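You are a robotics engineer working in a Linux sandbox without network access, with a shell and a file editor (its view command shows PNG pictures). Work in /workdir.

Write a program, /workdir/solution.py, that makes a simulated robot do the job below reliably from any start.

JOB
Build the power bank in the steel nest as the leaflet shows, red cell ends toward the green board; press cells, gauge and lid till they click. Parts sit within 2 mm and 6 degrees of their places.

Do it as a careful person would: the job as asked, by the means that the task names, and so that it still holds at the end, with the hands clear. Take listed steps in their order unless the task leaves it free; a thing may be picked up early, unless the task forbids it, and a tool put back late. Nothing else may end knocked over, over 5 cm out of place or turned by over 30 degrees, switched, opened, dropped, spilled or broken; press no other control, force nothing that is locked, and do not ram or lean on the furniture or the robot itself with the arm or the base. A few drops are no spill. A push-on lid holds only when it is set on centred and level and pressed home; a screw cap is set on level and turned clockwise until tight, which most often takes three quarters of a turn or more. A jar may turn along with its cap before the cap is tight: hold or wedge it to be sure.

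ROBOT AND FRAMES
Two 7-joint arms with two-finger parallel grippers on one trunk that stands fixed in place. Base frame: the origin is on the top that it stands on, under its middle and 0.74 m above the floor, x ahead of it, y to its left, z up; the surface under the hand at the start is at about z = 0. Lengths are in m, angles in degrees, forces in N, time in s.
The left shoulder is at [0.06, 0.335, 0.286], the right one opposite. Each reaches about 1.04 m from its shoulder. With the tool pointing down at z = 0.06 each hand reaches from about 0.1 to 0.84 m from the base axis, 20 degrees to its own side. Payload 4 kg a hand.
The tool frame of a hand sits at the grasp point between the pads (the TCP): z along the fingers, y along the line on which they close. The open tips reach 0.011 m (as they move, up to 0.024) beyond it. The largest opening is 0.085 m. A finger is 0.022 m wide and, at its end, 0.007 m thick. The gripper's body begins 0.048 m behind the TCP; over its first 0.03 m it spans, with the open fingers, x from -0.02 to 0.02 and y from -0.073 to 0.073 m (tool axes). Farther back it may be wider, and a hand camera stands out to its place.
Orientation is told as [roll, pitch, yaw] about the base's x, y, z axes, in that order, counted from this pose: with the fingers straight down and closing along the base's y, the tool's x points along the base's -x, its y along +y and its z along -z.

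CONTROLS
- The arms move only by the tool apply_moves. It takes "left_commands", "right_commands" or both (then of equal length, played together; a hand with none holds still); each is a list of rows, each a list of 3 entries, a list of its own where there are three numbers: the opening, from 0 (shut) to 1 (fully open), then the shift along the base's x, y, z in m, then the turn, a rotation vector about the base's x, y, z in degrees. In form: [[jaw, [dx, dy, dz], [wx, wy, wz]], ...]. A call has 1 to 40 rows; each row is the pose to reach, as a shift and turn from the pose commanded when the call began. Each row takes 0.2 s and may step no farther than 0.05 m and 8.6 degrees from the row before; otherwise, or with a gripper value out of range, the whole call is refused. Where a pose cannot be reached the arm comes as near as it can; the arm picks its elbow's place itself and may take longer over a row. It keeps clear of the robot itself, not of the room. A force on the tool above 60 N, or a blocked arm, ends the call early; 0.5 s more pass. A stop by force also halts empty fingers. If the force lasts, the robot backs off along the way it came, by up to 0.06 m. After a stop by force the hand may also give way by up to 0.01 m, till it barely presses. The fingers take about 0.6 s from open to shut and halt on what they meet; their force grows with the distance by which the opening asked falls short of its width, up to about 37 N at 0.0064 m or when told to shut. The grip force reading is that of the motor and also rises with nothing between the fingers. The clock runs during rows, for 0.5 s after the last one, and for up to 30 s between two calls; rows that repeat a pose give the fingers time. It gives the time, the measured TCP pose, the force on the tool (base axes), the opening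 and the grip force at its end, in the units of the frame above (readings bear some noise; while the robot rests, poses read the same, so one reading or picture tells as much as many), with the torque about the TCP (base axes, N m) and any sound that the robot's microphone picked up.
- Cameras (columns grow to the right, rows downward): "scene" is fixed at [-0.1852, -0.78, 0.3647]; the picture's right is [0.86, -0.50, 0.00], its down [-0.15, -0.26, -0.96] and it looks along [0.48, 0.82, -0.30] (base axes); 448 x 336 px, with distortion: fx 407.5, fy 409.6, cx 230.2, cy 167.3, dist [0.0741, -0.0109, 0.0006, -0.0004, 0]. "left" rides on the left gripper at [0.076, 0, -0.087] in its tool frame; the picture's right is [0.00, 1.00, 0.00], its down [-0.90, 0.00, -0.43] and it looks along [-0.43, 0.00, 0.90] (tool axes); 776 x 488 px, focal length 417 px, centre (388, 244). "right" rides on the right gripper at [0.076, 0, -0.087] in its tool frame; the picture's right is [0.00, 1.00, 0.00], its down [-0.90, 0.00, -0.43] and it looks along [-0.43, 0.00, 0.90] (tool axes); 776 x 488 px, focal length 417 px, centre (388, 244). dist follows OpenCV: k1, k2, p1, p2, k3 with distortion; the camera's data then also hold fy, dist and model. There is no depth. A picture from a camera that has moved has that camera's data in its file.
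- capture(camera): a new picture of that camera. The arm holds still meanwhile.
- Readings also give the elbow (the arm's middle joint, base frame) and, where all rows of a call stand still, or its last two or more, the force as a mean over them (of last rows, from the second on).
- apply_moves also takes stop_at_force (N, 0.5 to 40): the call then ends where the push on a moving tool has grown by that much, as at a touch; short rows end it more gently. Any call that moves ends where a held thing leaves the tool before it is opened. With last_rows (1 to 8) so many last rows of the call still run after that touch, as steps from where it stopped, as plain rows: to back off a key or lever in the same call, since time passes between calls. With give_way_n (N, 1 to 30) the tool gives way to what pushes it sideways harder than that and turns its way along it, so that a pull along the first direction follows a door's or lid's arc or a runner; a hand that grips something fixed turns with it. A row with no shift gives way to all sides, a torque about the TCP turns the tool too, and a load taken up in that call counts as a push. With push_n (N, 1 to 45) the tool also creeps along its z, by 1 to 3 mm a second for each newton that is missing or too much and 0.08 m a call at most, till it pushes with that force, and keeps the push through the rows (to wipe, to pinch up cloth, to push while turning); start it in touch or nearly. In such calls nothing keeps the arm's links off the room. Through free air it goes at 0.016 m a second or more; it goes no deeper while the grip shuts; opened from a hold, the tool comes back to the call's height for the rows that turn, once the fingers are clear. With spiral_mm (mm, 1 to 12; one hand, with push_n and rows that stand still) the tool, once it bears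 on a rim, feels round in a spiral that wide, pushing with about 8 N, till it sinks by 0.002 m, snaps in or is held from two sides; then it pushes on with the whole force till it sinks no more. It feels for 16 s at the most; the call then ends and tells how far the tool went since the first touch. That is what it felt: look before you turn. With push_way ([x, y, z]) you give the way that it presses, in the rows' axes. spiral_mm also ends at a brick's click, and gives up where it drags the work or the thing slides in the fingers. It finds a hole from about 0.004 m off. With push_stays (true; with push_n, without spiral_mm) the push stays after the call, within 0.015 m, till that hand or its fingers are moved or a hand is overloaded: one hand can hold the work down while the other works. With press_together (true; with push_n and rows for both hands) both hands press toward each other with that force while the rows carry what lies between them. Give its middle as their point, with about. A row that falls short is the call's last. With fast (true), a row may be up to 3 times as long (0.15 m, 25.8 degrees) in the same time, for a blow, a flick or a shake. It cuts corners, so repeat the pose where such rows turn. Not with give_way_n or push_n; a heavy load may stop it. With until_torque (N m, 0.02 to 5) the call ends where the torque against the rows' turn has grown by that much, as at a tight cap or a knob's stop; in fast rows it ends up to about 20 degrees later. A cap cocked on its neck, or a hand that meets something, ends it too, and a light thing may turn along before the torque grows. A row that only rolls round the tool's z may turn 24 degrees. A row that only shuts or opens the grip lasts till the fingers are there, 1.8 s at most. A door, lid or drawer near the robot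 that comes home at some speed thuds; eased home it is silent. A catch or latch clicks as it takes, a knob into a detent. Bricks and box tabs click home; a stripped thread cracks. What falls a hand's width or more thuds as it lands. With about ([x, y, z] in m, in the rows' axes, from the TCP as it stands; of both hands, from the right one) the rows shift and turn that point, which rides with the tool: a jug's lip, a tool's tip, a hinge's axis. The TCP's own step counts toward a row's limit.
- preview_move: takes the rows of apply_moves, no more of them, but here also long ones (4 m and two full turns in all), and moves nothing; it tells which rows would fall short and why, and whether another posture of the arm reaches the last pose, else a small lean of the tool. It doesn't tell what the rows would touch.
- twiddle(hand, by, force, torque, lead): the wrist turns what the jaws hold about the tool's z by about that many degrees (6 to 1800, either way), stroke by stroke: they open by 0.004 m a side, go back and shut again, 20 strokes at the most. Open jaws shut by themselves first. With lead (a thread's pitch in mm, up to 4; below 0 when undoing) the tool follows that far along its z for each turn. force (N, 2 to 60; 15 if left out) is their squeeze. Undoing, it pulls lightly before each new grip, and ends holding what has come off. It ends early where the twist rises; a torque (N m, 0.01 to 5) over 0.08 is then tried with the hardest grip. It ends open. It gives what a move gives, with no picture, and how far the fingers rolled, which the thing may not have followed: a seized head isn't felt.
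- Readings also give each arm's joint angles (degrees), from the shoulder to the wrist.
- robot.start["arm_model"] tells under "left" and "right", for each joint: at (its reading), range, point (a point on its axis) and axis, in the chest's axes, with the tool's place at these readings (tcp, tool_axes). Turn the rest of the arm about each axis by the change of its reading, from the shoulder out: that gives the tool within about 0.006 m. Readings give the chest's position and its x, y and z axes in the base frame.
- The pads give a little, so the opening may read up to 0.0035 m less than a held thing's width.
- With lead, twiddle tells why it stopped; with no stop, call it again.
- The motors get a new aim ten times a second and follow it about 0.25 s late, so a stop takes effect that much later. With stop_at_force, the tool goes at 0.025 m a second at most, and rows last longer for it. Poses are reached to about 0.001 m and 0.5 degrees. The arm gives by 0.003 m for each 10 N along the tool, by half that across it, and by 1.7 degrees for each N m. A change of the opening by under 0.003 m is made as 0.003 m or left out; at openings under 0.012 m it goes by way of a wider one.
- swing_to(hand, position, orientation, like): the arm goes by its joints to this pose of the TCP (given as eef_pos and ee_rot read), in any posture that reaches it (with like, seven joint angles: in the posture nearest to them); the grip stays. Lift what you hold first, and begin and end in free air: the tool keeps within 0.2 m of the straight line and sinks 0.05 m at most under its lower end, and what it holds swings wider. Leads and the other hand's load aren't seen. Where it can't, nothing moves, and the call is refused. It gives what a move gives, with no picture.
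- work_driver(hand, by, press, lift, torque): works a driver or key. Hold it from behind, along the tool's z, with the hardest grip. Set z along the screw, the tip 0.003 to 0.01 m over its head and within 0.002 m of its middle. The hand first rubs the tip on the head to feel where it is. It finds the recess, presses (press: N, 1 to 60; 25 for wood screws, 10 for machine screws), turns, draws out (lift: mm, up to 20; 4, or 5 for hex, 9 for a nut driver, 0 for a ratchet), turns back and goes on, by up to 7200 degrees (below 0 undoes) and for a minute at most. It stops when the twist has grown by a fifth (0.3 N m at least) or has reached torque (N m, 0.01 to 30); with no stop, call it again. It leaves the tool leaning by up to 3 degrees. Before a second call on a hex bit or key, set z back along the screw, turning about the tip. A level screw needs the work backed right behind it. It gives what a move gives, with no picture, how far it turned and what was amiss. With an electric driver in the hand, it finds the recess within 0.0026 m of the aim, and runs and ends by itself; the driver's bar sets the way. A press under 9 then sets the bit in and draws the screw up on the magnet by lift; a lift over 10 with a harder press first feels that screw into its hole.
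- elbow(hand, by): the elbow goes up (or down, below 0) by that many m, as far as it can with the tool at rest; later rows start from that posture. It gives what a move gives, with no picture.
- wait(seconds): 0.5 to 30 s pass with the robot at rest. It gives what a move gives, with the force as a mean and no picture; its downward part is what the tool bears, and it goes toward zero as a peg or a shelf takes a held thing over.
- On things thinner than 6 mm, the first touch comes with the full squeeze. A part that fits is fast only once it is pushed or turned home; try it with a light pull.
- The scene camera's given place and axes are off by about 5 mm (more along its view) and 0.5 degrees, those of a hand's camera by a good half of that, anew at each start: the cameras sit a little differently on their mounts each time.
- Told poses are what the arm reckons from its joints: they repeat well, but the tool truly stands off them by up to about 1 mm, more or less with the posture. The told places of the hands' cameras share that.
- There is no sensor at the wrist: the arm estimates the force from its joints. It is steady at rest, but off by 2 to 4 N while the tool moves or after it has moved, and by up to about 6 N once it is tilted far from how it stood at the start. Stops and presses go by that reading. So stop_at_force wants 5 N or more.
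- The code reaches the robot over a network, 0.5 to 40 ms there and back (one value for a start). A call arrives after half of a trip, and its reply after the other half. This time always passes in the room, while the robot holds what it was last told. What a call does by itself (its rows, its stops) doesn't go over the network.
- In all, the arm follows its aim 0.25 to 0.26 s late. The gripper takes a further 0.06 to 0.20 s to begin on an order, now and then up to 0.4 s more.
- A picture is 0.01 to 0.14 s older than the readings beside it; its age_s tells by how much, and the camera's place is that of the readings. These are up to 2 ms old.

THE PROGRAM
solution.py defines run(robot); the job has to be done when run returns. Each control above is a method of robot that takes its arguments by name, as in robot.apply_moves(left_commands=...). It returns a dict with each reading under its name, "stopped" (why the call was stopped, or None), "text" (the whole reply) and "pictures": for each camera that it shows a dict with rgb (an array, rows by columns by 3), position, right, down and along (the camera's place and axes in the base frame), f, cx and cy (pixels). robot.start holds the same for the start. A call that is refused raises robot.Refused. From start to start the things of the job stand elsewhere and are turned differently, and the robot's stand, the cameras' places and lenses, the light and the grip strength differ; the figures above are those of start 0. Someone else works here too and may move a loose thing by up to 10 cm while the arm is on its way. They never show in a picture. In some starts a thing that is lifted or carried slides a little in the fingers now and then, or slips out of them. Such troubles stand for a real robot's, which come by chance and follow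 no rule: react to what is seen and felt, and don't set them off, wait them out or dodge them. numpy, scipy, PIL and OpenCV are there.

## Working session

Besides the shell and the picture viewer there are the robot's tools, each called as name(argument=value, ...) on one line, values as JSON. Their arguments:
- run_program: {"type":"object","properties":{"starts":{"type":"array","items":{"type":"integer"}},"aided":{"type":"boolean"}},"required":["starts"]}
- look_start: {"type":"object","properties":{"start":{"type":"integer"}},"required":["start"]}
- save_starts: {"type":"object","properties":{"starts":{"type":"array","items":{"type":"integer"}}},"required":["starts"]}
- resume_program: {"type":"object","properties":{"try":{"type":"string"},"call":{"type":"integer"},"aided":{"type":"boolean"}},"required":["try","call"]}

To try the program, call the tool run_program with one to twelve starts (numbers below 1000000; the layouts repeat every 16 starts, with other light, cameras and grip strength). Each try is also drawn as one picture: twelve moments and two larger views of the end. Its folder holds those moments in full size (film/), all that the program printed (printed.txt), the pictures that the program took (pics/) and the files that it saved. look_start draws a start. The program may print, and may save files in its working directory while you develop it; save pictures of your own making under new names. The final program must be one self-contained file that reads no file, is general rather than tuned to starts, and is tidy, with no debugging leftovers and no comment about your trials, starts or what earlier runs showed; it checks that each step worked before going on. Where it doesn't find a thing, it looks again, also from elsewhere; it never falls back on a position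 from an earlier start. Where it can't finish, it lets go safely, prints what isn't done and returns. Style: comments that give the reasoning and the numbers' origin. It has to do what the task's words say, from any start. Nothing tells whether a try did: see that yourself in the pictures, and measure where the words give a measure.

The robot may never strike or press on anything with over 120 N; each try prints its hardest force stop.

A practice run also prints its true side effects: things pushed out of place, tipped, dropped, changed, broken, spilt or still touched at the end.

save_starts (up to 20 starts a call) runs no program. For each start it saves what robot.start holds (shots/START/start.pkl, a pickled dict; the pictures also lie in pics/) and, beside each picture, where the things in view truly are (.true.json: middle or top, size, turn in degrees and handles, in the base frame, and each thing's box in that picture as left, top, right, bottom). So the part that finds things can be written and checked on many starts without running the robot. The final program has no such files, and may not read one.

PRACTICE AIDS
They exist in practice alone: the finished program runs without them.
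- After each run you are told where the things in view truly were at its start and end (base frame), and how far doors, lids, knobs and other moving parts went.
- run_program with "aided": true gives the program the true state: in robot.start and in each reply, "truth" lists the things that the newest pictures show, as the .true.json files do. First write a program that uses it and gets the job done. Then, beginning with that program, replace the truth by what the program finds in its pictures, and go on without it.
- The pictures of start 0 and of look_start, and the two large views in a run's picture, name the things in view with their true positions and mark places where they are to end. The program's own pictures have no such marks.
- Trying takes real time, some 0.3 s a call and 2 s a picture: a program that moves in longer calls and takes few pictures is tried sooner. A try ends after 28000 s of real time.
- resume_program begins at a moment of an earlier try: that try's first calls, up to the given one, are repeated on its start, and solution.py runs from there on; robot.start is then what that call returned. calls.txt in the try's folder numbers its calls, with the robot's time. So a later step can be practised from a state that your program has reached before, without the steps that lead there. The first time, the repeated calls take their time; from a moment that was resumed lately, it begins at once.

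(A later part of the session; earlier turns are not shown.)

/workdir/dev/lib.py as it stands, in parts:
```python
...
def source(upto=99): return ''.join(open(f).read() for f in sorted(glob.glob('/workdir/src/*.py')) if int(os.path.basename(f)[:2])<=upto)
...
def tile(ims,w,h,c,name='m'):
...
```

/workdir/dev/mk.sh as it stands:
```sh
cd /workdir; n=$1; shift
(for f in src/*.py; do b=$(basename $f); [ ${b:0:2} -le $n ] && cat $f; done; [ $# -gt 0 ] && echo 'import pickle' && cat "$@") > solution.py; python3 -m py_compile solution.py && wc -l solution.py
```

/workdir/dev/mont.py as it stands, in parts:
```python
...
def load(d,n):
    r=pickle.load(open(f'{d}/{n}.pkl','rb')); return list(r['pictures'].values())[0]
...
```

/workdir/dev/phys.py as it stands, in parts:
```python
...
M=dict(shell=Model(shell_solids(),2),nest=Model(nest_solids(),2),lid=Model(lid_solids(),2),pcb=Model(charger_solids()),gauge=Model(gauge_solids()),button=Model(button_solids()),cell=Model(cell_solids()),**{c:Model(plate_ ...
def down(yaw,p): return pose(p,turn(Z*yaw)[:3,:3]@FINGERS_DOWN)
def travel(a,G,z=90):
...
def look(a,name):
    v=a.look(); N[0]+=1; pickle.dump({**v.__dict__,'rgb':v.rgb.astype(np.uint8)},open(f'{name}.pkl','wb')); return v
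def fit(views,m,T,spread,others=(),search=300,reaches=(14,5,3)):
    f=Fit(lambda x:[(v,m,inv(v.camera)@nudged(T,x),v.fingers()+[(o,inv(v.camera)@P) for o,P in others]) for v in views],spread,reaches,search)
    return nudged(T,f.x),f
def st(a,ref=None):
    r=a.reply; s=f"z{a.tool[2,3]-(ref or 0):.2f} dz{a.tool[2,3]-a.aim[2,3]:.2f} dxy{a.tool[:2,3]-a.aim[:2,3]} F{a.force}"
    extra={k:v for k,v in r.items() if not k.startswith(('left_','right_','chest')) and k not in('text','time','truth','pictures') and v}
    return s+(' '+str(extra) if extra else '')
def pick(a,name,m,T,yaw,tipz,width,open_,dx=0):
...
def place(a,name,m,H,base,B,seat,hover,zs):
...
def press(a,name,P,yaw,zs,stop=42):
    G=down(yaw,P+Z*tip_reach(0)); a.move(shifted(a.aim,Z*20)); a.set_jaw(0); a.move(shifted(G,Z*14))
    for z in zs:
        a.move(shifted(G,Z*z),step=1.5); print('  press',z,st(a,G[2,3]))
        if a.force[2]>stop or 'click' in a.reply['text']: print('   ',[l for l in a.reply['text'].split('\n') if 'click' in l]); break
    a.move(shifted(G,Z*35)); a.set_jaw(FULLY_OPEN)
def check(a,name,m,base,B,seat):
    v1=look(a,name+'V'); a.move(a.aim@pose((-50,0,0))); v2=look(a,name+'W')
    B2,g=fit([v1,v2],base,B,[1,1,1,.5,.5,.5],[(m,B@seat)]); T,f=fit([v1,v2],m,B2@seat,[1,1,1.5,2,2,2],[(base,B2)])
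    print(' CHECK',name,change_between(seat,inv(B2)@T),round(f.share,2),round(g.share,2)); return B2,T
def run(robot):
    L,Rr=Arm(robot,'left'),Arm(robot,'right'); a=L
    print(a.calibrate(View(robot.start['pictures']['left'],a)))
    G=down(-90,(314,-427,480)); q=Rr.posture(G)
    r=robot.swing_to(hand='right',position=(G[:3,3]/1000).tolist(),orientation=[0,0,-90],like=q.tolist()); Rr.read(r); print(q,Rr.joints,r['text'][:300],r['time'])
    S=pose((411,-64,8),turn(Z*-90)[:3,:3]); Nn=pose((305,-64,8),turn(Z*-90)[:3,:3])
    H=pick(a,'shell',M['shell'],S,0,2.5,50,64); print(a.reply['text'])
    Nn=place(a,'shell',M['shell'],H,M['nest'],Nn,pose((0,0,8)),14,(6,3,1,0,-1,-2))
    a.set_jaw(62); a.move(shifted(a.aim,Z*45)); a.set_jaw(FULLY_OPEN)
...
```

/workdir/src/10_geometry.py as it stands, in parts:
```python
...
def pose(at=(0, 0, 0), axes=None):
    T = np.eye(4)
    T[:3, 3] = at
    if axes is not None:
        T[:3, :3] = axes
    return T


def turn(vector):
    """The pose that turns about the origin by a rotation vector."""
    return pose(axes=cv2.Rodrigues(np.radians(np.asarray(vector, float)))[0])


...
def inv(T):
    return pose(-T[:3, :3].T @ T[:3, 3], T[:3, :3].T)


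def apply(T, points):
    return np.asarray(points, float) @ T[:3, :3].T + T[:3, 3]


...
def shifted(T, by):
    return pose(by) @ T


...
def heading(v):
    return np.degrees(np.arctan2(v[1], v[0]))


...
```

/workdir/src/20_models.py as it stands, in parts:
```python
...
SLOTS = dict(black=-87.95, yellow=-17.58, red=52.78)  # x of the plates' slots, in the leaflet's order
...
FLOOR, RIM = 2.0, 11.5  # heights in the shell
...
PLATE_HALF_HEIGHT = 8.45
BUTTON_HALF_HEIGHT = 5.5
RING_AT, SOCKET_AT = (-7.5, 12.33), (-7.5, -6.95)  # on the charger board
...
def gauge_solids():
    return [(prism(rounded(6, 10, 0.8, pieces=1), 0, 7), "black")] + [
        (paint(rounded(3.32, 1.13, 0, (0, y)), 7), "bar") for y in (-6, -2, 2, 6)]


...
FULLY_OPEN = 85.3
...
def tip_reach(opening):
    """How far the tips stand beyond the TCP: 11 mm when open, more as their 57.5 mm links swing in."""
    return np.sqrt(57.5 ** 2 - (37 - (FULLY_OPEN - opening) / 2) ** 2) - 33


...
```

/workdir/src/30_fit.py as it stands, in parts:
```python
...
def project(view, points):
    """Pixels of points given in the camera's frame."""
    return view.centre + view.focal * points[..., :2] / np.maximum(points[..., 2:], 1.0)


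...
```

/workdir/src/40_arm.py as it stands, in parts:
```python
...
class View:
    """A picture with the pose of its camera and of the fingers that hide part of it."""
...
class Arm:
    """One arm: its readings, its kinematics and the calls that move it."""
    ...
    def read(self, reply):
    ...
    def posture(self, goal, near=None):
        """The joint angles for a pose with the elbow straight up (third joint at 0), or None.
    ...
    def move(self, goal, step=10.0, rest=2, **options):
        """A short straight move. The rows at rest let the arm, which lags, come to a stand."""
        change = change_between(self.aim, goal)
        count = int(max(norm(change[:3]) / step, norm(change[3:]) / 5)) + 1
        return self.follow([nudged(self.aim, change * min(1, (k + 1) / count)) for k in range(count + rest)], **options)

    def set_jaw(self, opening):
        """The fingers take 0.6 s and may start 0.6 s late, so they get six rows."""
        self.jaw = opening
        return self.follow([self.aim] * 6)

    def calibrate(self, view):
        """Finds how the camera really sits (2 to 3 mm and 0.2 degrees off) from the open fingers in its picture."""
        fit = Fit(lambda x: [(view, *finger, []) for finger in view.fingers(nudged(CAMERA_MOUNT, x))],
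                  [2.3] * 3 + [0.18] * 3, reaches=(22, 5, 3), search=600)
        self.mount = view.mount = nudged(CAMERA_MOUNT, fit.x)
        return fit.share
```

```bash
cd /workdir; sed -e 's/{"left joints allow[^]]*\]}//; s/"left joints allow[^]]*\]//' runs/009_start2/printed.txt | cut -c1-210 | head -150
```

```text
0.9542666367691767
[-21.21  -4.23   0.    78.78   0.   105.45 111.22] [-21.1  -4.4   0.   78.8   0.1 105.4 111.3] time: 4.2
left_eef_pos: [0.4381, 0.1418, 0.2683]
left_ee_rot: [-0.2, -0.2, 0.1]
left_contact_force: [0.0, -0.1, 0.0]
left_ft_torque: [0.03, 0.0, 0.0]
left_opening: 0.0853
left_grasp_force: 0.1
left_joint angles: [4.5, 20.3, -30.1, 92.1, 10.6, 70.2, 143.2]
left_elbow: [0.203, 0.325, 0.682]
right_eef_ 4.2
shell found [412.38 -65.03   9.1 ] [ -0.32  -0.4  -89.8 ] 0.81 [0.02 0.03 0.06 0.04 0.15 0.01]
 down z32.90 dz0.15 dxy[ 0.12 -0.47] F[-1.9  0.   2.6] 
 grip 50.0 17.7 z32.90 dz0.15 dxy[ 0.02 -0.37] F[-1.1  0.2  1.6] 
 inhand [-0.12  0.03  0.13  0.02 -0.05 -0.07] 0.82 [0.02 0.03 0.04 0.04 0.15 0.02] 50.0
time: 20.3
left_eef_pos: [0.4128, -0.0652, 0.0732]
left_ee_rot: [0.1, -0.2, 90.3]
left_contact_force: [-1.1, -0.4, 0.7]
left_mean force: [-0.62, -0.19, 0.78]
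left_ft_torque: [0.16, -0.17, -0.14]
left_opening: 0.05
left_grasp_force: 17.1
left_joint angles: [45.2, 44.4, -4.9, 86.5, 4.6, 49.6, 38.0]
left_elbow: [0.2709, 0.1251, 0.587]
right_eef_pos: [0.3136, -0.4273, 0.4804]
right_ee_rot: [0.1, -0.2, -89.8]
right_contact_force: [0.1, 2.1, -0.1]
right_mean force: [0.05, 2.04, -0.04]
right_ft_torque: [-0.2, 0.09, -0.12]
right_opening: 0.0853
right_grasp_force: 0.0
right_joint angles: [-21.1, -4.3, -0.1, 78.8, 0.1, 105.4, 111.3]
right_elbow: [0.0279, -0.3239, 0.7052]
left joints allow a turn about the tool's z of: [180.0, -260.0]
chest position: [0.0002, 0.0002, 0.2861]
chest axes: [[1.0, 0.0, 0.0], [0.0, 1.0, 0.0], [0.0, 0.0, 1.0]]
 hover [ 0.    0.01  0.01 -0.   -0.02  0.01] 0.77 [ 1.08 -0.94  1.17 -0.33 -0.08  0.24] 0.92 [0.05 0.09 0.14 0.09 0.29 0.03]
  at 6 z6.10 dz0.10 dxy[-0.32  0.21] F[-0.2  1.2 -0.7] 
  at 3 z3.10 dz0.10 dxy[-0.02 -0.39] F[ 0.2  0.6 -1.2] 
  at 1 z0.70 dz-0.30 dxy[0.08 0.31] F[ 0.3 -0.6 -0.5] 
  at 0 z0.60 dz0.60 dxy[0.08 0.31] F[ 0.3 -0.3 -0.2] 
  at -1 z-0.10 dz0.90 dxy[0.28 0.21] F[0.  2.  1.5] 
  at -2 z-0.20 dz1.80 dxy[0.18 0.11] F[-1.3  1.1  3. ] 
 CHECK shell [-0.17  0.22  0.12 -0.09 -0.11  0.05] 0.72 0.89
elbow [ 49.9  33.3  -6.5 107.9   5.8  39.5  29.9] [ 49.9  33.3  -6.5 107.9   5.8  39.5  29.9] [ 0.   0.  -0.1  0.1  0.   0. ] time: 44.0
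left_eef_pos: [0.306, -0.0154, 0.0845]
left_ee_rot: [0.2, -0.5, 90.3]
left_contact_force: [0.1, -0.5, 0.8]
left_ft_torque: [-0.01, -0.11, 0.07]
left_opening: 0.0853
left_grasp_force: 0.1
le
z84.50 dz0.17 dxy[0.12 0.01] F[ 0.1 -0.5  1. ] 
black found [ 414.61 -196.43   19.92] [  -1.7     1.5  -174.62] 0.12 [0.56 0.28 0.85 1.48 1.16 1.51]
 down z50.40 dz2.13 dxy[ 0.49 -0.37] F[0.8 0.9 4.9] 
 grip 0.0 26.5 z50.30 dz2.03 dxy[-0.31  0.23] F[-0.6  0.7  4.9] 
 inhand [-0.59 -1.78 -0.22 -1.13 -0.78 -1.56] 0.21 [0.51 0.44 0.91 1.15 1.07 1.42] 0.0
 hover [0.07 0.84 0.05 0.25 0.04 1.42] 0.25 [-0.33  0.98 -0.38  0.29  0.03  0.02] 0.79 [0.08 0.08 0.13 0.09 0.13 0.05]
  at 10 z10.51 dz0.51 dxy[0.35 0.4 ] F[-0.5  1.   1.4] 
  at 8 z8.11 dz0.11 dxy[0.05 0.1 ] F[-1.3  1.9  0.5] 
  at 5 z5.21 dz0.21 dxy[ 0.05 -0.3 ] F[0.6 2.1 1.2] 
  at 2 z2.51 dz0.51 dxy[ 0.45 -0.  ] F[0.9 1.4 0. ] 
  at 0 z0.11 dz0.11 dxy[ 0.15 -0.2 ] F[0.8 0.  1. ] 
  at -1 z-1.19 dz-0.19 dxy[ 0.05 -0.  ] F[-0.1  0.9 -0.1] 
  press 1 z0.69 dz-0.31 dxy[0.02 0.1 ] F[-1.3  0.3  1.5] 
  press -1 z-1.21 dz-0.21 dxy[0.12 0.1 ] F[0.8 1.  0.5] 
  press -3 z-3.51 dz-0.51 dxy[0.12 0.4 ] F[-1.  -0.6  1.2] 
  press -5 z-4.31 dz0.69 dxy[0.32 0.5 ] F[ 0.3 -0.2  1.3] 
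 CHECK black [-2.42  0.35  1.86  1.32 -4.04 -0.09] 0.32 0.79
yellow found [388.88  72.63  16.65] [ 0.21 -0.6  47.58] 0.03 [1.23 1.12 1.96 1.98 1.98 1.89]
 down z49.60 dz4.60 dxy[ 1.32 -1.13] F[-1.5 -0.6 11.6] 
 grip 0.0 26.0 z49.40 dz4.40 dxy[ 1.22 -1.33] F[-0.9 -0.5  8.7] 
 inhand [-0.1   0.2  -0.05  0.11  0.13 -0.11] 0.12 [0.6  0.58 0.93 1.86 1.84 1.66] 0.0
 hover [ 0.05  0.06  0.07 -0.16 -0.07 -0.11] 0.2 [-0.06 -0.01 -0.23  0.09  0.03  0.1 ] 0.84 [0.03 0.05 0.05 0.07 0.1  0.04]
  at 10 z10.24 dz0.24 dxy[-0.53 -0.09] F[-1.4  1.4  1. ] 
  at 8 z8.24 dz0.24 dxy[-0.43  0.01] F[-0.7  0.7  1.1] 
  at 5 z5.54 dz0.54 dxy[-0.23 -0.19] F[0.  0.5 1.3] 
  at 2 z2.14 dz0.14 dxy[-0.13 -0.39] F[-0.5 -0.9  2.7] 
  at 0 z-0.26 dz-0.26 dxy[0.37 0.31] F[ 0.1 -0.3  1.8] 
  at -1 z-1.26 dz-0.26 dxy[0.27 0.31] F[-0.1 -1.1  2. ] 
  press 1 z1.32 dz0.32 dxy[-0.02  0.26] F[-1.7  2.1  0. ] 
  press -1 z-0.88 dz0.12 dxy[0.08 0.16] F[-1.4  1.3 -0.5] 
  press -3 z-3.18 dz-0.18 dxy[ 0.48 -0.04] F[-1.4  0.3  1. ] 
  press -5 z-4.48 dz0.52 dxy[ 0.18 -0.14] F[-1.1 -0.7  0.8] 
 CHECK yellow [-1.59  1.13  0.06 -0.68 -0.88  0.04] 0.23 0.76
red found [ 207.74 -234.9    16.65] [ -0.42  -0.42 -85.49] 0.05 [1.83 0.35 1.99 1.98 2.   1.4 ]
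 down z50.30 dz5.30 dxy[-0.14 -0.3 ] F[-1.7  2.3  9.7] 
 grip 0.0 25.9 z49.60 dz4.60 dxy[ 0.26 -0.7 ] F[0.6 2.9 8.3] 
 inhand [-0.19 -0.45 -0.08 -0.25  0.24 -0.51] 0.12 [0.7  0.45 0.93 1.94 1.76 1.58] 0.0
 hover [-0.01 -0.14 -0.    0.72  0.01  0.43] 0.2 [-0.53  0.08  0.25  0.09  0.06  0.01] 0.85 [0.04 0.04 0.07 0.06 0.1  0.03]
  at 10 z10.23 dz0.23 dxy[-0.07 -0.31] F[1.2 0.  0.8] 
  at 8 z8.13 dz0.13 dxy[ 0.13 -0.21] F[-1.9 -1.1  0.4] 
  at 5 z4.93 dz-0.07 dxy[0.33 0.39] F[-1.2  1.7  1. ] 
  at 2 z2.33 dz0.33 dxy[0.03 0.19] F[-0.8  1.5  0.5] 
  at 0 z0.23 dz0.23 dxy[-0.07  0.19] F[0.9 1.3 0.8] 
  at -1 z-0.67 dz0.33 dxy[-0.07  0.29] F[0.4 2.1 1.1] 
  press 1 z1.02 dz0.02 dxy[-0.3   0.05] F[-0.4  2.8  1.6] 
  press -1 z-0.98 dz0.02 dxy[-0.6   0.35] F[-1.5  2.1  1.4] 
  press -3 z-3.08 dz-0.08 dxy[-0.2  -0.15] F[-1.6  1.4  0.3] 
  press -5 z-4.88 dz0.12 dxy[-0.3  -0.35] F[-2.2  1.7  0.5] 
 CHECK red [-1.95 -0.6  -0.61  0.63 -1.94  0.94] 0.13 0.8
cell0 found [290.19 129.73  17.93] [-0.88  0.81 90.22] 0.74 [0.03 0.13 0.3  0.46 1.92 0.09]
 down z41.30 dz0.47 dxy[-0.09  0.17] F[-0.4  1.   0.1] 
 grip 17.6 17.2 z41.40 dz0.57 dxy[0.01 0.07] F[-0.6  1.4 -0.3] 
 inhand [ 0.04  0.13 -0.36  0.06 -0.16 -0.17] 0.75 [0.04 0.17 0.25 0.28 1.85 0.1 ] 17.6
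 hover [-0.17  0.02  0.22 -0.12 -0.32  0.16] 0.63 [ 1.56  0.45  0.05  0.23 -0.07  0.15] 0.61 [0.06 0.09 0.14 0.09 0.26 0.04]
  at 12 z12.05 dz0.05 dxy[ 0.03 -0.04] F[-0.3  0.   0.9] 
  at 8 z8.15 dz0.15 dxy[-0.17 -0.24] F[-0.5  0.6  0.8] 
  at 5 z5.45 dz0.45 dxy[-0.07 -0.54] F[-0.2  1.7  0.2] 
  at 3 z2.95 dz-0.05 dxy[ 0.23 -0.44] F[-1.2  1.  -0.2] 
  press 8 z8.31 dz0.31 dxy[-0.4   0.46] F[-0.7  1.   1.2] 
  press 6 z6.11 dz0.11 dxy[ 0.   -0.14] F[0.2 0.1 0.7] 
  press 4 z4.11 dz0.11 dxy[0.1  0.06] F[0.4 1.1 1.1] 
  press 2 z2.11 dz0.11 dxy[-0.1  -0.34] F[-1.1  1.2  2. ] 
  press 0 z0.21 dz0.21 dxy[-0.4  -0.34] F[-0.3  1.2  2. ] 
  press -2 z-0.99 dz1.01 dxy[ 0.   -0.54] F[-0.4  0.6  4.3] 
  press -4 z-1.19 dz2.81 dxy[ 0.5  -0.44] F[-0.7  2.1  9.2] 
  press -6 z-1.29 dz4.71 dxy[ 0.6  -0.24] F[-0.6  3.2 13.7] {, 'heard': 'snap'}
  press -8 z-1.29 dz6.71 dxy[ 0.7  -0.44] F[-1.   3.1 15.9] 
  press -10 z-1.29 dz8.71 dxy[ 0.7  -0.64] F[-1.8  4.4 20.6] 
 CHECK cell0 [ 0.05 -0.11 -0.79 -0.33  0.17 -0.02] 0.62 0.73
cell1 found [349.93 129.86  18.2 ] [-0.71  0.8  90.21] 0.82 [0.03 0.12 0.28 0.41 1.9  0.08]
 down z41.80 dz0.70 dxy[-0.33  0.04] F[-0.7  0.4  1.1] 
 grip 17.6 17.0 z41.80 dz0.70 dxy[ 0.17 -0.16] F[-0.4  2.2  5.3] 
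 inhand [-0.2  -0.11 -0.13  0.01 -0.04 -0.01] 0.74 [0.04 0.17 0.26 0.3  1.85 0.1 ] 17.6
 hover [-0.1  -0.01  0.12 -0.04 -0.16  0.12] 0.64 [-0.08  0.16  0.34  0.13 -0.02 -0.07] 0.66 [0.06 0.08 0.13 0.09 0.3  0.04]
  at 14 z14.40 dz0.40 dxy[-0.41  0.18] F[-1.7  1.4  0.9] 
  at 11.5 z12.10 dz0.60 dxy[-0.21  0.08] F[-2.   1.   0.8] 
  press 8 z8.11 dz0.11 dxy[0.21 0.31] F[ 1.1  0.3 -1.2] 
  press 6 z6.11 dz0.11 dxy[0.01 0.21] F[0.8 2.2 1.3] 
  press 4 z4.21 dz0.21 dxy[0.01 0.11] F[0.2 2.  0.5] 
  press 2 z2.11 dz0.11 dxy[0.11 0.71] F[-0.1 -0.1  1. ] 
  press 0 z-0.09 dz-0.09 dxy[0.41 0.21] F[-1.  -1.5  0.5] 
  press -2 z-1.19 dz0.81 dxy[0.41 0.11] F[-1.4 -0.5  3.2] {, 'heard': 'snap'}
  press -4 z-1.29 dz2.71 dxy[0.41 0.01] F[-1.4 -0.1  5.6] 
  press -6 z-1.49 dz4.51 dxy[ 0.51 -0.09] F[-2.2  1.1 10.4] 
  press -8 z-1.59 dz6.41 dxy[ 0.51 -0.09] F[-2.9  2.1 15.1] 
  press -10 z-1.69 dz8.31 dxy[ 0.61 -0.19] F[-3.5  3.2 20. ] 
 CHECK cell1 [-0.12 -0.03 -0.42 -0.19  0.74 -0.17] 0.72 0.68
pcb found [ 258.6  -230.3    17.76] [0.32 0.28 0.35] 0.45 [0.04 0.03 0.1  0.4  0.39 0.14]
 down z38.70 dz-0.29 dxy[-0.1  0.4] F[-0.1  2.6  0.9] 
 grip 39.9 34.4 z40.80 dz1.81 dxy[-0.  -0.3] F[-1.2  2.6  3.9] 
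 inhand [-0.09  0.48 -0.35  2.41  0.03 -0.19] 0.46 [0.18 0.06 0.23 0.55 0.36 0.33] 39.9
 hover [ 0.02  0.04 -0.13  0.02 -0.19  0.1 ] 0.47 [-0.38 -0.63 -0.07 -0.04  0.01 -0.07] 0.74 [0.03 0.03 0.14 0.2  0.23 0.04]
  at 6 z6.01 dz0.01 dxy[-0.15  0.03] F[-1.2  0.   1.9] 
  at 4 z4.31 dz0.31 dxy[-0.05  0.03] F[0.8 0.9 1.3] 
  at 2 z2.01 dz0.01 dxy[ 0.35 -0.17] F[1.  1.  0.9] 
  at 1.2 z2.11 dz0.91 dxy[ 0.15 -0.17] F[0.7 1.4 0.8] 
 CHECK pcb [ 0.23  0.3  -0.11  0.6   0.02  0.71] 0.41 0.63
```

```bash
cd /workdir; sed -e 's/{"left joints allow[^]]*\]}//; s/"left joints allow[^]]*\]//' runs/009_start2/printed.txt | cut -c1-170 | sed -n '151,182p'
cat > dev/show.py <<'E'
exec(open('/workdir/dev/lib.py').read()); exec(source(40))
def loadv(f):
    v=View.__new__(View); v.__dict__.update(pickle.load(open(f,'rb'))); v.rgb=v.rgb.astype(np.float32); return v
def cropv(v,P,half,out=400,gain=1.3):
    q=apply(inv(v.camera),P); u=project(v,q); r=half*v.focal/q[2]; s=out/(2*r)
    return np.clip(cv2.warpAffine(v.rgb,np.array([[-s,0,out/2+s*u[0]],[0,-s,out/2+s*u[1]]]),(out,out),flags=cv2.INTER_CUBIC)*gain,0,255).astype(np.uint8)
E
python3 - <<'E'
exec(open('/workdir/dev/show.py').read())
d='/workdir/runs/009_start2/'
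ims=[]
for n in ('pcbB','pcbH','pcbP','pcbW','gaugeH','gaugeP','gaugeW','buttonH'):
    v=loadv(d+n+'.pkl'); P=apply(v.tool,(0,0,22))
    if n=='pcbB': P=(258,-230,19)
    if n[-1]=='W': P=(306,-139,30)
    ims.append(cropv(v,P,36))
tile(ims,400,400,4)
E
```

```text
gauge found [ 289.17 -300.17   17.9 ] [  1.43   2.14 -89.53] 0.76 [0.16 0.17 0.27 1.12 1.31 0.63]
 down z46.00 dz0.17 dxy[0.04 0.02] F[-0.8  0.9 -0.3] 
 grip 19.900000000000002 20.8 z46.10 dz0.27 dxy[0.14 0.02] F[-0.8  0.9 -0.3] 
 inhand [-1.03 -0.11  1.28  0.43  1.27  0.05] 0.86 [0.16 0.38 0.53 0.93 1.29 0.94] 19.900000000000002
 hover [-0.03 -0.01  0.15  0.04  0.32 -0.06] 0.84 [-0.2  -0.09  0.65  0.11  0.1  -0.13] 0.52 [0.04 0.13 0.25 0.37 0.32 0.17]
  at 5 z5.37 dz0.37 dxy[ 0.07 -0.07] F[-1.6  2.3  0.5] 
  at 3 z3.07 dz0.07 dxy[-0.13 -0.07] F[-0.8  0.8  0.3] 
  at 2 z2.17 dz0.17 dxy[-0.13  0.03] F[-1.7  1.   0.4] 
  at 1 z1.07 dz0.07 dxy[ 0.07 -0.17] F[-1.1  2.1  0.6] 
  at 0 z-0.03 dz-0.03 dxy[0.37 0.13] F[-1.3  1.9  1.1] 
  press 3 z2.68 dz-0.32 dxy[-0.16  0.2 ] F[-0.6  2.5  1.5] 
  press 1 z0.78 dz-0.22 dxy[-0.06  0.2 ] F[-0.9  1.5  2. ] 
  press -1 z0.48 dz1.48 dxy[ 0.04 -0.1 ] F[-1.2  1.6  2.8] 
  press -3 z0.38 dz3.38 dxy[ 0.14 -0.6 ] F[-1.7  2.6  6.6] 
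  press -5 z-1.02 dz3.98 dxy[ 0.24 -0.4 ] F[-2.6  3.6  8.6] {, 'heard': 'snap'}
  press -7 z-1.12 dz5.88 dxy[ 0.44 -0.5 ] F[-3.1  4.8 12.1] 
  press -9 z-1.32 dz7.68 dxy[ 0.44 -0.5 ] F[-2.5  5.5 15.5] 
 CHECK gauge [ 0.23  0.01  0.89 -0.69  1.06  0.5 ] 0.78 0.34
button found [ 250.08 -293.57   15.96] [ 1.83  0.65 -0.2 ] 0.79 [0.08 0.13 0.36 0.91 0.94 1.99]
 down z42.70 dz0.04 dxy[-0.08 -0.23] F[-1.  -0.4  2.4] 
 grip 7.6 0.9 z44.30 dz1.64 dxy[-0.08 -0.73] F[-1.4  1.6  3.9] 
 inhand [ 0.14  0.3   0.09  0.14 -0.06  0.01] 0.02 [0.49 0.83 0.92 1.99 1.97 2.  ] 7.1000000000000005
 hover [ 0.06 -0.    0.04  0.01 -0.05 -0.  ] 0.05 [-0.62  0.07  0.35  0.23  0.2  -0.09] 0.42 [0.15 0.05 0.3  0.41 0.39 0.18]
  at 5 z5.20 dz0.20 dxy[-0.01 -0.1 ] F[-0.1  0.   0.9] 
  at 3 z3.20 dz0.20 dxy[-0.21 -0.  ] F[0.  0.6 1.2] 
  at 2 z2.10 dz0.10 dxy[-0.11 -0.3 ] F[0.  1.4 0.7] 
  at 1 z1.00 dz-0.00 dxy[-0.01 -0.2 ] F[-0.4  0.   0.8] 
  at 0 z0.20 dz0.20 dxy[-0.21 -0.2 ] F[-1.2  0.6 -0.1] 
 CHECK button [-1.24 -0.56 -0.51  0.34 -0.06 -0.01] 0.14 0.46
lid found [209.18 -65.38   9.08] [ -0.24  -0.41 -89.78] 0.93 [0.04 0.05 0.08 0.06 0.3  0.02]
 down z33.10 dz0.38 dxy[0.02 0.08] F[0.3 0.6 2.3] 
 grip 50.0 20.8 z33.30 dz0.58 dxy[ 0.02 -0.22] F[1.9 2.1 1.3] 
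```

View /workdir/pics/m.png

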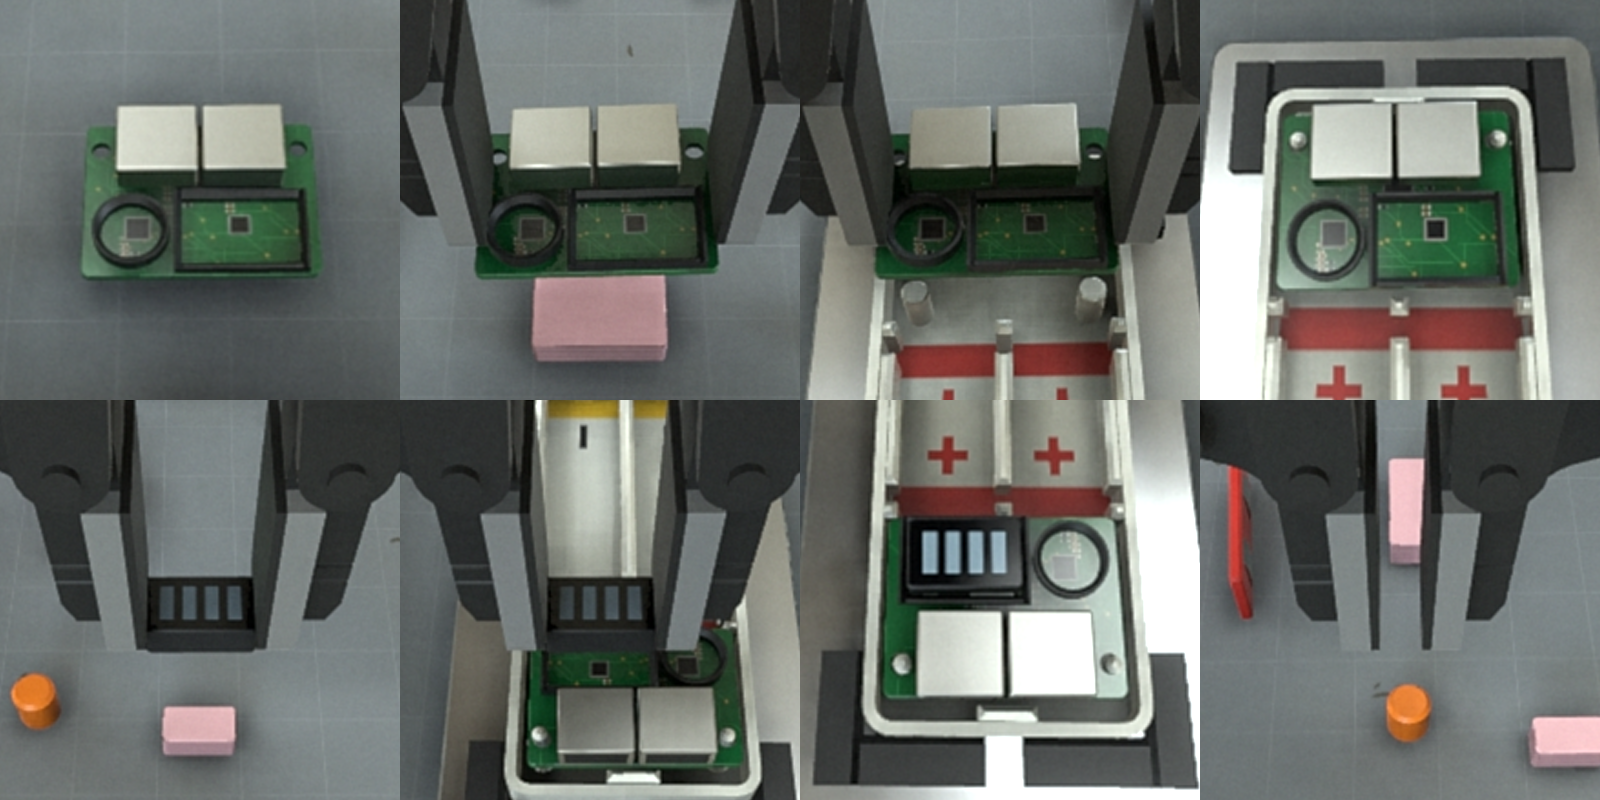

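```bash
cd /workdir; export OMP_NUM_THREADS=1; grep -n -i -E "snap|click|thud" runs/009_start2/calls.txt | cut -c1-150; tail -3 runs/009_start2/calls.txt | cut -c1-300
python3 - <<'E'
import re
s=open('/workdir/src/20_models.py').read()
s=s.replace("BUTTON_HALF_HEIGHT = 5.5","BUTTON_HALF_HEIGHT = 6.0").replace('pieces=1), 0, 7), "black")','pieces=1), 0, 8), "black")').replace('(0, y)), 7), "bar")','(0, y)), 8), "bar")')
open('/workdir/src/20_models.py','w').write(s)
s=open('/workdir/dev/phys.py').read()
s=s[:s.index('def run(robot)')].replace("('left_','right_','chest')","('left','right','chest')")
open('/workdir/dev/physlib.py','w').write(s)
E
cat > dev/phys2.py <<'E'
def trials(a,name,m,T,yaw,width,cases):
    def grasp(T,tipz):
        y=heading(T[:3,0])+yaw; return down(y,T[:3,3]+Z*(tipz+tip_reach(width)))
    for k,(tipz,steps) in enumerate(cases):
        G=grasp(T,tipz); a.jaw=FULLY_OPEN
        travel(a,shifted(G,Z*55)@pose((-60,0,0)),60); v1=look(a,f'{name}{k}A'); a.move(shifted(G,Z*35),step=20); v2=look(a,f'{name}{k}B')
        T,f=fit([v1,v2],m,T,[2,2,2,2,2,2]); G=grasp(T,tipz); a.jaw=width+12; a.move(shifted(G,Z*15),rest=4); a.move(G,step=3); z0=a.tool[2,3]; s=f'{name} {T[:3,3]} {f.share:.2f} tip {tipz} dz0 {z0-G[2,3]:.1f}:'
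        for w in steps:
            a.set_jaw(max(0,width+w)); s+=f" [{w}: open {a.opening:.1f} f {a.reply['left_grasp_force']} rise {a.tool[2,3]-z0:.1f}]"
        print(s); a.set_jaw(width+12); a.move(shifted(G,Z*30))
    return T
def run(robot):
    L,Rr=Arm(robot,'left'),Arm(robot,'right'); a=L
    a.calibrate(View(robot.start['pictures']['left'],a))
    G=down(-90,(314,-427,480)); q=Rr.posture(G)
    robot.swing_to(hand='right',position=(G[:3,3]/1000).tolist(),orientation=[0,0,-90],like=q.tolist())
    trials(a,'button',M['button'],pose((250,-293,15)),90,10.1,[(0,(-3,)),(1,(-3,)),(1,(-1.2,)),(2,(-1.2,)),(2,(2.5,-1.2)),(2,(-3,)),(3,(2.5,-1.2))])
    trials(a,'pcb',M['pcb'],pose((258.5,-230,17.5)),0,41.9,[(-4,(-3,)),(-2.6,(-3,)),(-2.6,(-1.2,)),(-2.6,(2,-1.2)),(-1.6,(2,-1.2))])
    S=pose((411,-64,8),turn(Z*-90)[:3,:3]); Nn=pose((305,-64,8),turn(Z*-90)[:3,:3])
    H=pick(a,'shell',M['shell'],S,0,2.5,50,64)
    Nn=place(a,'shell',M['shell'],H,M['nest'],Nn,pose((0,0,8)),14,(-1,))
    a.set_jaw(62); a.move(shifted(a.aim,Z*45)); a.set_jaw(FULLY_OPEN)
    Nn,S=check(a,'shell',M['shell'],M['nest'],Nn,pose((0,0,8)))
    for c,p,y in (('black',(414,-199),96),('yellow',(393,75),-42),('red',(209,-240),-175)):
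        T=pose((*p,9+8.45),turn(Z*y)[:3,:3])
        H=pick(a,c,M[c],T,90,2.5,3,14)
        seat=pose((SLOTS[c],0,FLOOR+8.45))
        if a.posture(S@seat@inv(H)) is None or (S@seat@inv(H))[0,0]>0: H=H@turn(Z*180)
        S=place(a,c,M[c],H,M['shell'],S,seat,17,(8,5,2,1))
        a.set_jaw(14); press(a,c,apply(S@seat,Z*8.45),heading(-a.aim[:3,0]),(1,-1,-3,-5),14)
        S,T=check(a,c,M[c],M['shell'],S,seat)
    T=pose((208,-64,8),turn(Z*-90)[:3,:3]); seat=pose((0,0,11.5))
    H=pick(a,'lid',M['lid'],T,0,2.5,50,64)
    for p in (0,1):
        a.move(down(90,(*a.aim[:2,3],190)),step=20)
    Rr.read(a.reply); Rr.aim=Rr.tool; Rr.calibrate(View(robot.start['pictures']['right'],Arm(robot,'right')))
    S=place(a,'lid',M['lid'],H,M['shell'],S,seat,22,(3,2,1,0,-1))
    a.set_jaw(60); press(a,'lid',apply(S@seat,(0,0,11.9)),heading(-a.aim[:3,0]),(2,0,-2,-5,-8,-11,-14,-17,-20))
    S,T=check(a,'lid',M['lid'],M['shell'],S,seat)
E
bash dev/mk.sh 40 dev/physlib.py dev/phys2.py
```

```text
367 511.9 s capture
368 514.0 s apply_moves
369 514.0 s capture
681 solution.py
```

run_program(starts=[2])

```text
start 2: the program ran to its end; ended at 448 s after 323 calls; force stops 0; side effects: none; picture: runs/010_start2/film.png
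truly, at the start (base frame, m): power bank shell middle [0.411, -0.064, 0.016], turned -90.0 degrees; black contact plate middle [0.413, -0.198, 0.017], turned 96.0 degrees; yellow contact plate middle [0.392, 0.076, 0.017], turned -42.0 degrees; red contact plate middle [0.208, -0.239, 0.017], turned -175.0 degrees; charger board middle [0.258, -0.229, 0.02], turned 0.0 degrees; push button middle [0.249, -0.292, 0.014], turned 81.0 degrees; round cell middle [0.437, 0.136, 0.017], turned 25.0 degrees; round cell middle [0.349, 0.131, 0.017], turned 90.0 degrees; round cell middle [0.289, 0.131, 0.017], turned 90.0 degrees; round cell middle [0.129, 0.133, 0.009], turned -58.0 degrees; charge gauge middle [0.288, -0.299, 0.02], turned -90.0 degrees; power bank lid middle [0.208, -0.064, 0.014], turned -90.0 degrees; power bank leaflet middle [0.58, -0.064, 0.133], turned -90.0 degrees; assembly nest middle [0.305, -0.064, 0.015], turned -90.0 degrees; battery job board middle [0.313, -0.064, 0.008], turned -90.0 degrees
truly, at the end (base frame, m): power bank shell middle [0.306, -0.065, 0.024], turned -90.0 degrees; charger board middle [0.258, -0.23, 0.02], turned 1.0 degrees; push button middle [0.249, -0.292, 0.014], turned 80.0 degrees; round cell middle [0.437, 0.136, 0.017], turned 25.0 degrees; round cell middle [0.349, 0.131, 0.017], turned 90.0 degrees; round cell middle [0.289, 0.131, 0.017], turned 90.0 degrees; round cell middle [0.129, 0.133, 0.009], turned -58.0 degrees; charge gauge middle [0.288, -0.299, 0.02], turned -90.0 degrees; power bank lid middle [0.306, -0.065, 0.033], turned -90.0 degrees; assembly nest middle [0.305, -0.065, 0.015], turned -90.0 degrees; battery job board middle [0.313, -0.064, 0.008], turned -90.0 degrees; power bank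 leaflet middle [0.58, -0.064, 0.133], turned -90.0 degrees
]
  press 1 z1.25 dz0.25 dxy[-0.26  0.11] F[1.3 0.8 0.6]
  press -1 z-0.65 dz0.35 dxy[-0.16  0.11] F[0.4 1.2 0.2]
  press -3 z-1.35 dz1.65 dxy[ 0.14 -0.49] F[-1.5  1.5  3.7]
  press -5 z-1.45 dz3.55 dxy[ 0.14 -0.49] F[-2.1  1.5  6.1]
 CHECK yellow [-0.13  0.17  0.37  0.3   1.3   0.09] 0.33 0.78
red found [ 208.8  -240.78   18.78] [  -3.08   -0.03 -174.77] 0.63 [0.14 0.21 0.54 1.1  1.01 0.22]
 down z45.90 dz0.27 dxy[-0.5   0.68] F[-0.3  1.5  1.6]
 grip 2.7 30.8 z46.30 dz0.67 dxy[-0.1   0.48] F[-1.8  2.2  1.9]
 inhand [-0.18  0.62 -0.4  -0.97  0.18 -0.52] 0.63 [0.15 0.41 0.63 0.84 0.81 0.35] 2.7
 hover [ 0.02 -0.21  0.02 -0.07  0.14  0.15] 0.47 [-0.33 -0.08 -0.12 -0.06  0.08 -0.02] 0.8 [0.04 0.04 0.07 0.07 0.1  0.04]
  at 8 z8.35 dz0.35 dxy[0.08 0.63] F[0.1 0.5 2. ]
  at 5 z4.95 dz-0.05 dxy[0.08 0.53] F[-0.1  0.4  1. ]
  at 2 z2.55 dz0.55 dxy[0.28 0.03] F[-0.8  1.4  0.9]
  at 1 z1.35 dz0.35 dxy[0.18 0.23] F[-0.7  0.2  1.8]
  press 1 z0.90 dz-0.10 dxy[ 0.29 -0.01] F[-0.4  0.1  1.6]
  press -1 z-0.90 dz0.10 dxy[ 0.19 -0.01] F[ 0.6 -0.3  2.1]
  press -3 z-1.10 dz1.90 dxy[ 0.19 -0.41] F[-1.1  0.7  5.8]
  press -5 z-1.20 dz3.80 dxy[ 0.29 -0.31] F[-1.4  0.   7.3]
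 CHECK red [-0.21  0.7  -0.16  0.19  2.27 -0.04] 0.4 0.71
lid found [208.9  -65.48   9.03] [ -0.39  -0.29 -89.93] 0.8 [0.04 0.05 0.08 0.06 0.3  0.02]
 down z33.00 dz0.32 dxy[-0.    0.28] F[-1.6  0.2  0. ]
 grip 50.0 17.0 z33.20 dz0.52 dxy[-0.    0.28] F[-1.5  0.   0.8]
 inhand [-0.25 -0.05 -0.04  0.64 -0.06 -0.12] 0.88 [0.06 0.05 0.09 0.09 0.61 0.02] 50.0
 hover [-0.36  0.35  0.51 -2.31 -1.03  0.23] 0.63 [0. 0. 0. 0. 0. 0.] 0.0 [1.  1.  1.  0.5 0.5 0.5]
  at 3 z3.21 dz0.21 dxy[-0.01  0.18] F[0.3 0.9 0.7]
  at 2 z2.31 dz0.31 dxy[0.09 0.28] F[1.2 0.3 2.7]
  at 1 z2.01 dz1.01 dxy[0.09 0.28] F[1.2 0.4 4.5]
  at 0 z1.51 dz1.51 dxy[0.19 0.08] F[0.7 0.4 6.1]
  at -1 z1.31 dz2.31 dxy[0.19 0.08] F[0.7 0.5 6.8]
  press 2 z2.13 dz0.13 dxy[0.11 0.24] F[-1.3  0.8  0.8]
  press 0 z1.03 dz1.03 dxy[ 0.31 -0.06] F[-1.3 -0.3  2. ]
  press -2 z0.93 dz2.93 dxy[ 0.41 -0.26] F[-1.6  0.1  4.1]
  press -5 z0.63 dz5.63 dxy[ 0.41 -0.56] F[-1.6  1.6  9.9]
  press -8 z0.33 dz8.33 dxy[ 0.91 -0.56] F[-2.8  2.1 15.7]
  press -11 z-0.67 dz10.33 dxy[ 0.41 -0.06] F[-3.3  4.1 21. ] {'heard': 'snap'}
  press -14 z-0.87 dz13.13 dxy[ 0.51 -0.26] F[-3.8  6.5 27.1]
  press -17 z-0.97 dz16.03 dxy[ 0.51 -0.36] F[-4.7  8.2 33.2]
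  press -20 z-1.07 dz18.93 dxy[ 0.61 -0.36] F[-6.   8.4 38.8]
 CHECK lid [ 0.84  0.59 -1.44 -0.04  0.73 -0.35] 0.74 0.0
```

```bash
cd /workdir; export OMP_NUM_THREADS=1; grep -E "^(button|pcb|black|yellow| grip| CHECK| inhand| hover)" runs/010_start2/printed.txt | cut -c1-190 | head -28
python3 - <<'E'
exec(open('/workdir/dev/show.py').read())
d='/workdir/runs/010_start2/'
ims=[]
for n in ('blackB','blackH','blackP','redW','yellowP','redV','lidP','lidW'):
    v=loadv(d+n+'.pkl'); P=apply(v.tool,(0,0,30)); h=40
    if n=='blackB': P=(414,-199,17)
    if n[-1] in 'VW': P=(306,-117,30)
    if n[:3]=='lid': P=(306,-110,35); h=70
    ims.append(cropv(v,P,h))
tile(ims,400,400,4)
E
```

```text
button [ 249.91 -293.17   15.02] 0.75 tip 0 dz0 0.4: [-3: open 10.1 f 22.4 rise 0.1]
button [ 249.99 -293.29   15.33] 0.79 tip 1 dz0 0.1: [-3: open 10.1 f 22.2 rise 0.1]
button [ 249.66 -293.17   15.19] 0.75 tip 1 dz0 0.2: [-1.2: open 10.1 f 2.0 rise 0.0]
button [ 249.83 -293.13   14.97] 0.72 tip 2 dz0 0.1: [-1.2: open 10.1 f 3.1 rise 0.1]
button [ 249.89 -292.8    14.8 ] 0.76 tip 2 dz0 0.3: [2.5: open 12.8 f 0.1 rise -0.1] [-1.2: open 10.1 f 5.2 rise -0.1]
button [ 250.07 -292.86   14.77] 0.76 tip 2 dz0 -0.2: [-3: open 10.1 f 21.7 rise 0.1]
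button [ 250.47 -293.2    15.25] 0.73 tip 3 dz0 0.3: [2.5: open 12.8 f 0.1 rise 0.0] [-1.2: open 9.7 f 0.5 rise 0.0]
pcb [ 258.25 -230.11   18.39] 0.45 tip -4 dz0 0.1: [-3: open 42.0 f 17.5 rise 0.1]
pcb [ 258.56 -230.4    17.73] 0.50 tip -2.6 dz0 0.1: [-3: open 42.0 f 17.5 rise 0.2]
pcb [ 258.45 -230.61   17.97] 0.49 tip -2.6 dz0 -0.1: [-1.2: open 42.0 f 17.1 rise 0.1]
pcb [ 258.87 -230.83   17.08] 0.47 tip -2.6 dz0 -0.3: [2: open 44.3 f 0.0 rise 0.0] [-1.2: open 42.0 f 17.0 rise 0.0]
pcb [ 258.94 -230.71   17.45] 0.45 tip -1.6 dz0 -0.4: [2: open 44.3 f 0.0 rise 0.8] [-1.2: open 42.0 f 3.6 rise 0.3]
 grip 50.0 16.6 z33.00 dz-0.06 dxy[-0.11 -0.01] F[1.3 0.5 1.8]
 inhand [-0.2   0.06  0.36  0.03 -0.09  0.05] 0.82 [0.02 0.03 0.04 0.04 0.15 0.02] 50.0
 hover [-0.    0.01  0.01  0.01 -0.02  0.01] 0.77 [ 1.2  -1.1   1.08 -0.38 -0.04  0.22] 0.89 [0.05 0.09 0.14 0.09 0.29 0.03]
 CHECK shell [ 0.33  0.11  0.1  -0.12 -0.14 -0.14] 0.73 0.89
black found [ 414.67 -198.72   17.72] [ 0.66  0.23 95.85] 0.49 [0.21 0.11 0.57 0.82 1.23 0.16]
 grip 3.6 32.1 z44.20 dz-0.37 dxy[-0.37 -0.18] F[-1.7  0.5  1.8]
 inhand [-0.04  0.1  -0.5   1.67  0.51 -0.61] 0.58 [0.41 0.11 0.65 0.67 0.98 0.22] 3.6
 hover [ 0.04  0.05 -0.04 -0.15 -0.06 -0.06] 0.54 [-0.44  1.   -0.23  0.37  0.04  0.09] 0.82 [0.06 0.06 0.1  0.09 0.11 0.05]
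 CHECK black [0.12 0.3  1.41 2.53 5.34 0.44] 0.56 0.8
yellow found [392.74  75.27  17.85] [  0.96   1.76 -41.46] 0.55 [0.19 0.19 0.59 1.16 1.11 0.23]
 grip 3.2 31.5 z44.90 dz0.20 dxy[-0.24  0.23] F[0.2 1.9 1.2]
 inhand [ 0.15  0.2  -0.33  4.35  0.08 -0.41] 0.63 [0.3  0.32 0.63 0.81 0.82 0.31] 3.2
 hover [ 0.01 -0.11  0.01  0.12  0.13 -0.02] 0.47 [-0.28  0.16  0.53  0.08  0.21  0.  ] 0.81 [0.03 0.05 0.04 0.06 0.09 0.04]
 CHECK yellow [-0.13  0.17  0.37  0.3   1.3   0.09] 0.33 0.78
 grip 2.7 30.8 z46.30 dz0.67 dxy[-0.1   0.48] F[-1.8  2.2  1.9]
 inhand [-0.18  0.62 -0.4  -0.97  0.18 -0.52] 0.63 [0.15 0.41 0.63 0.84 0.81 0.35] 2.7
```

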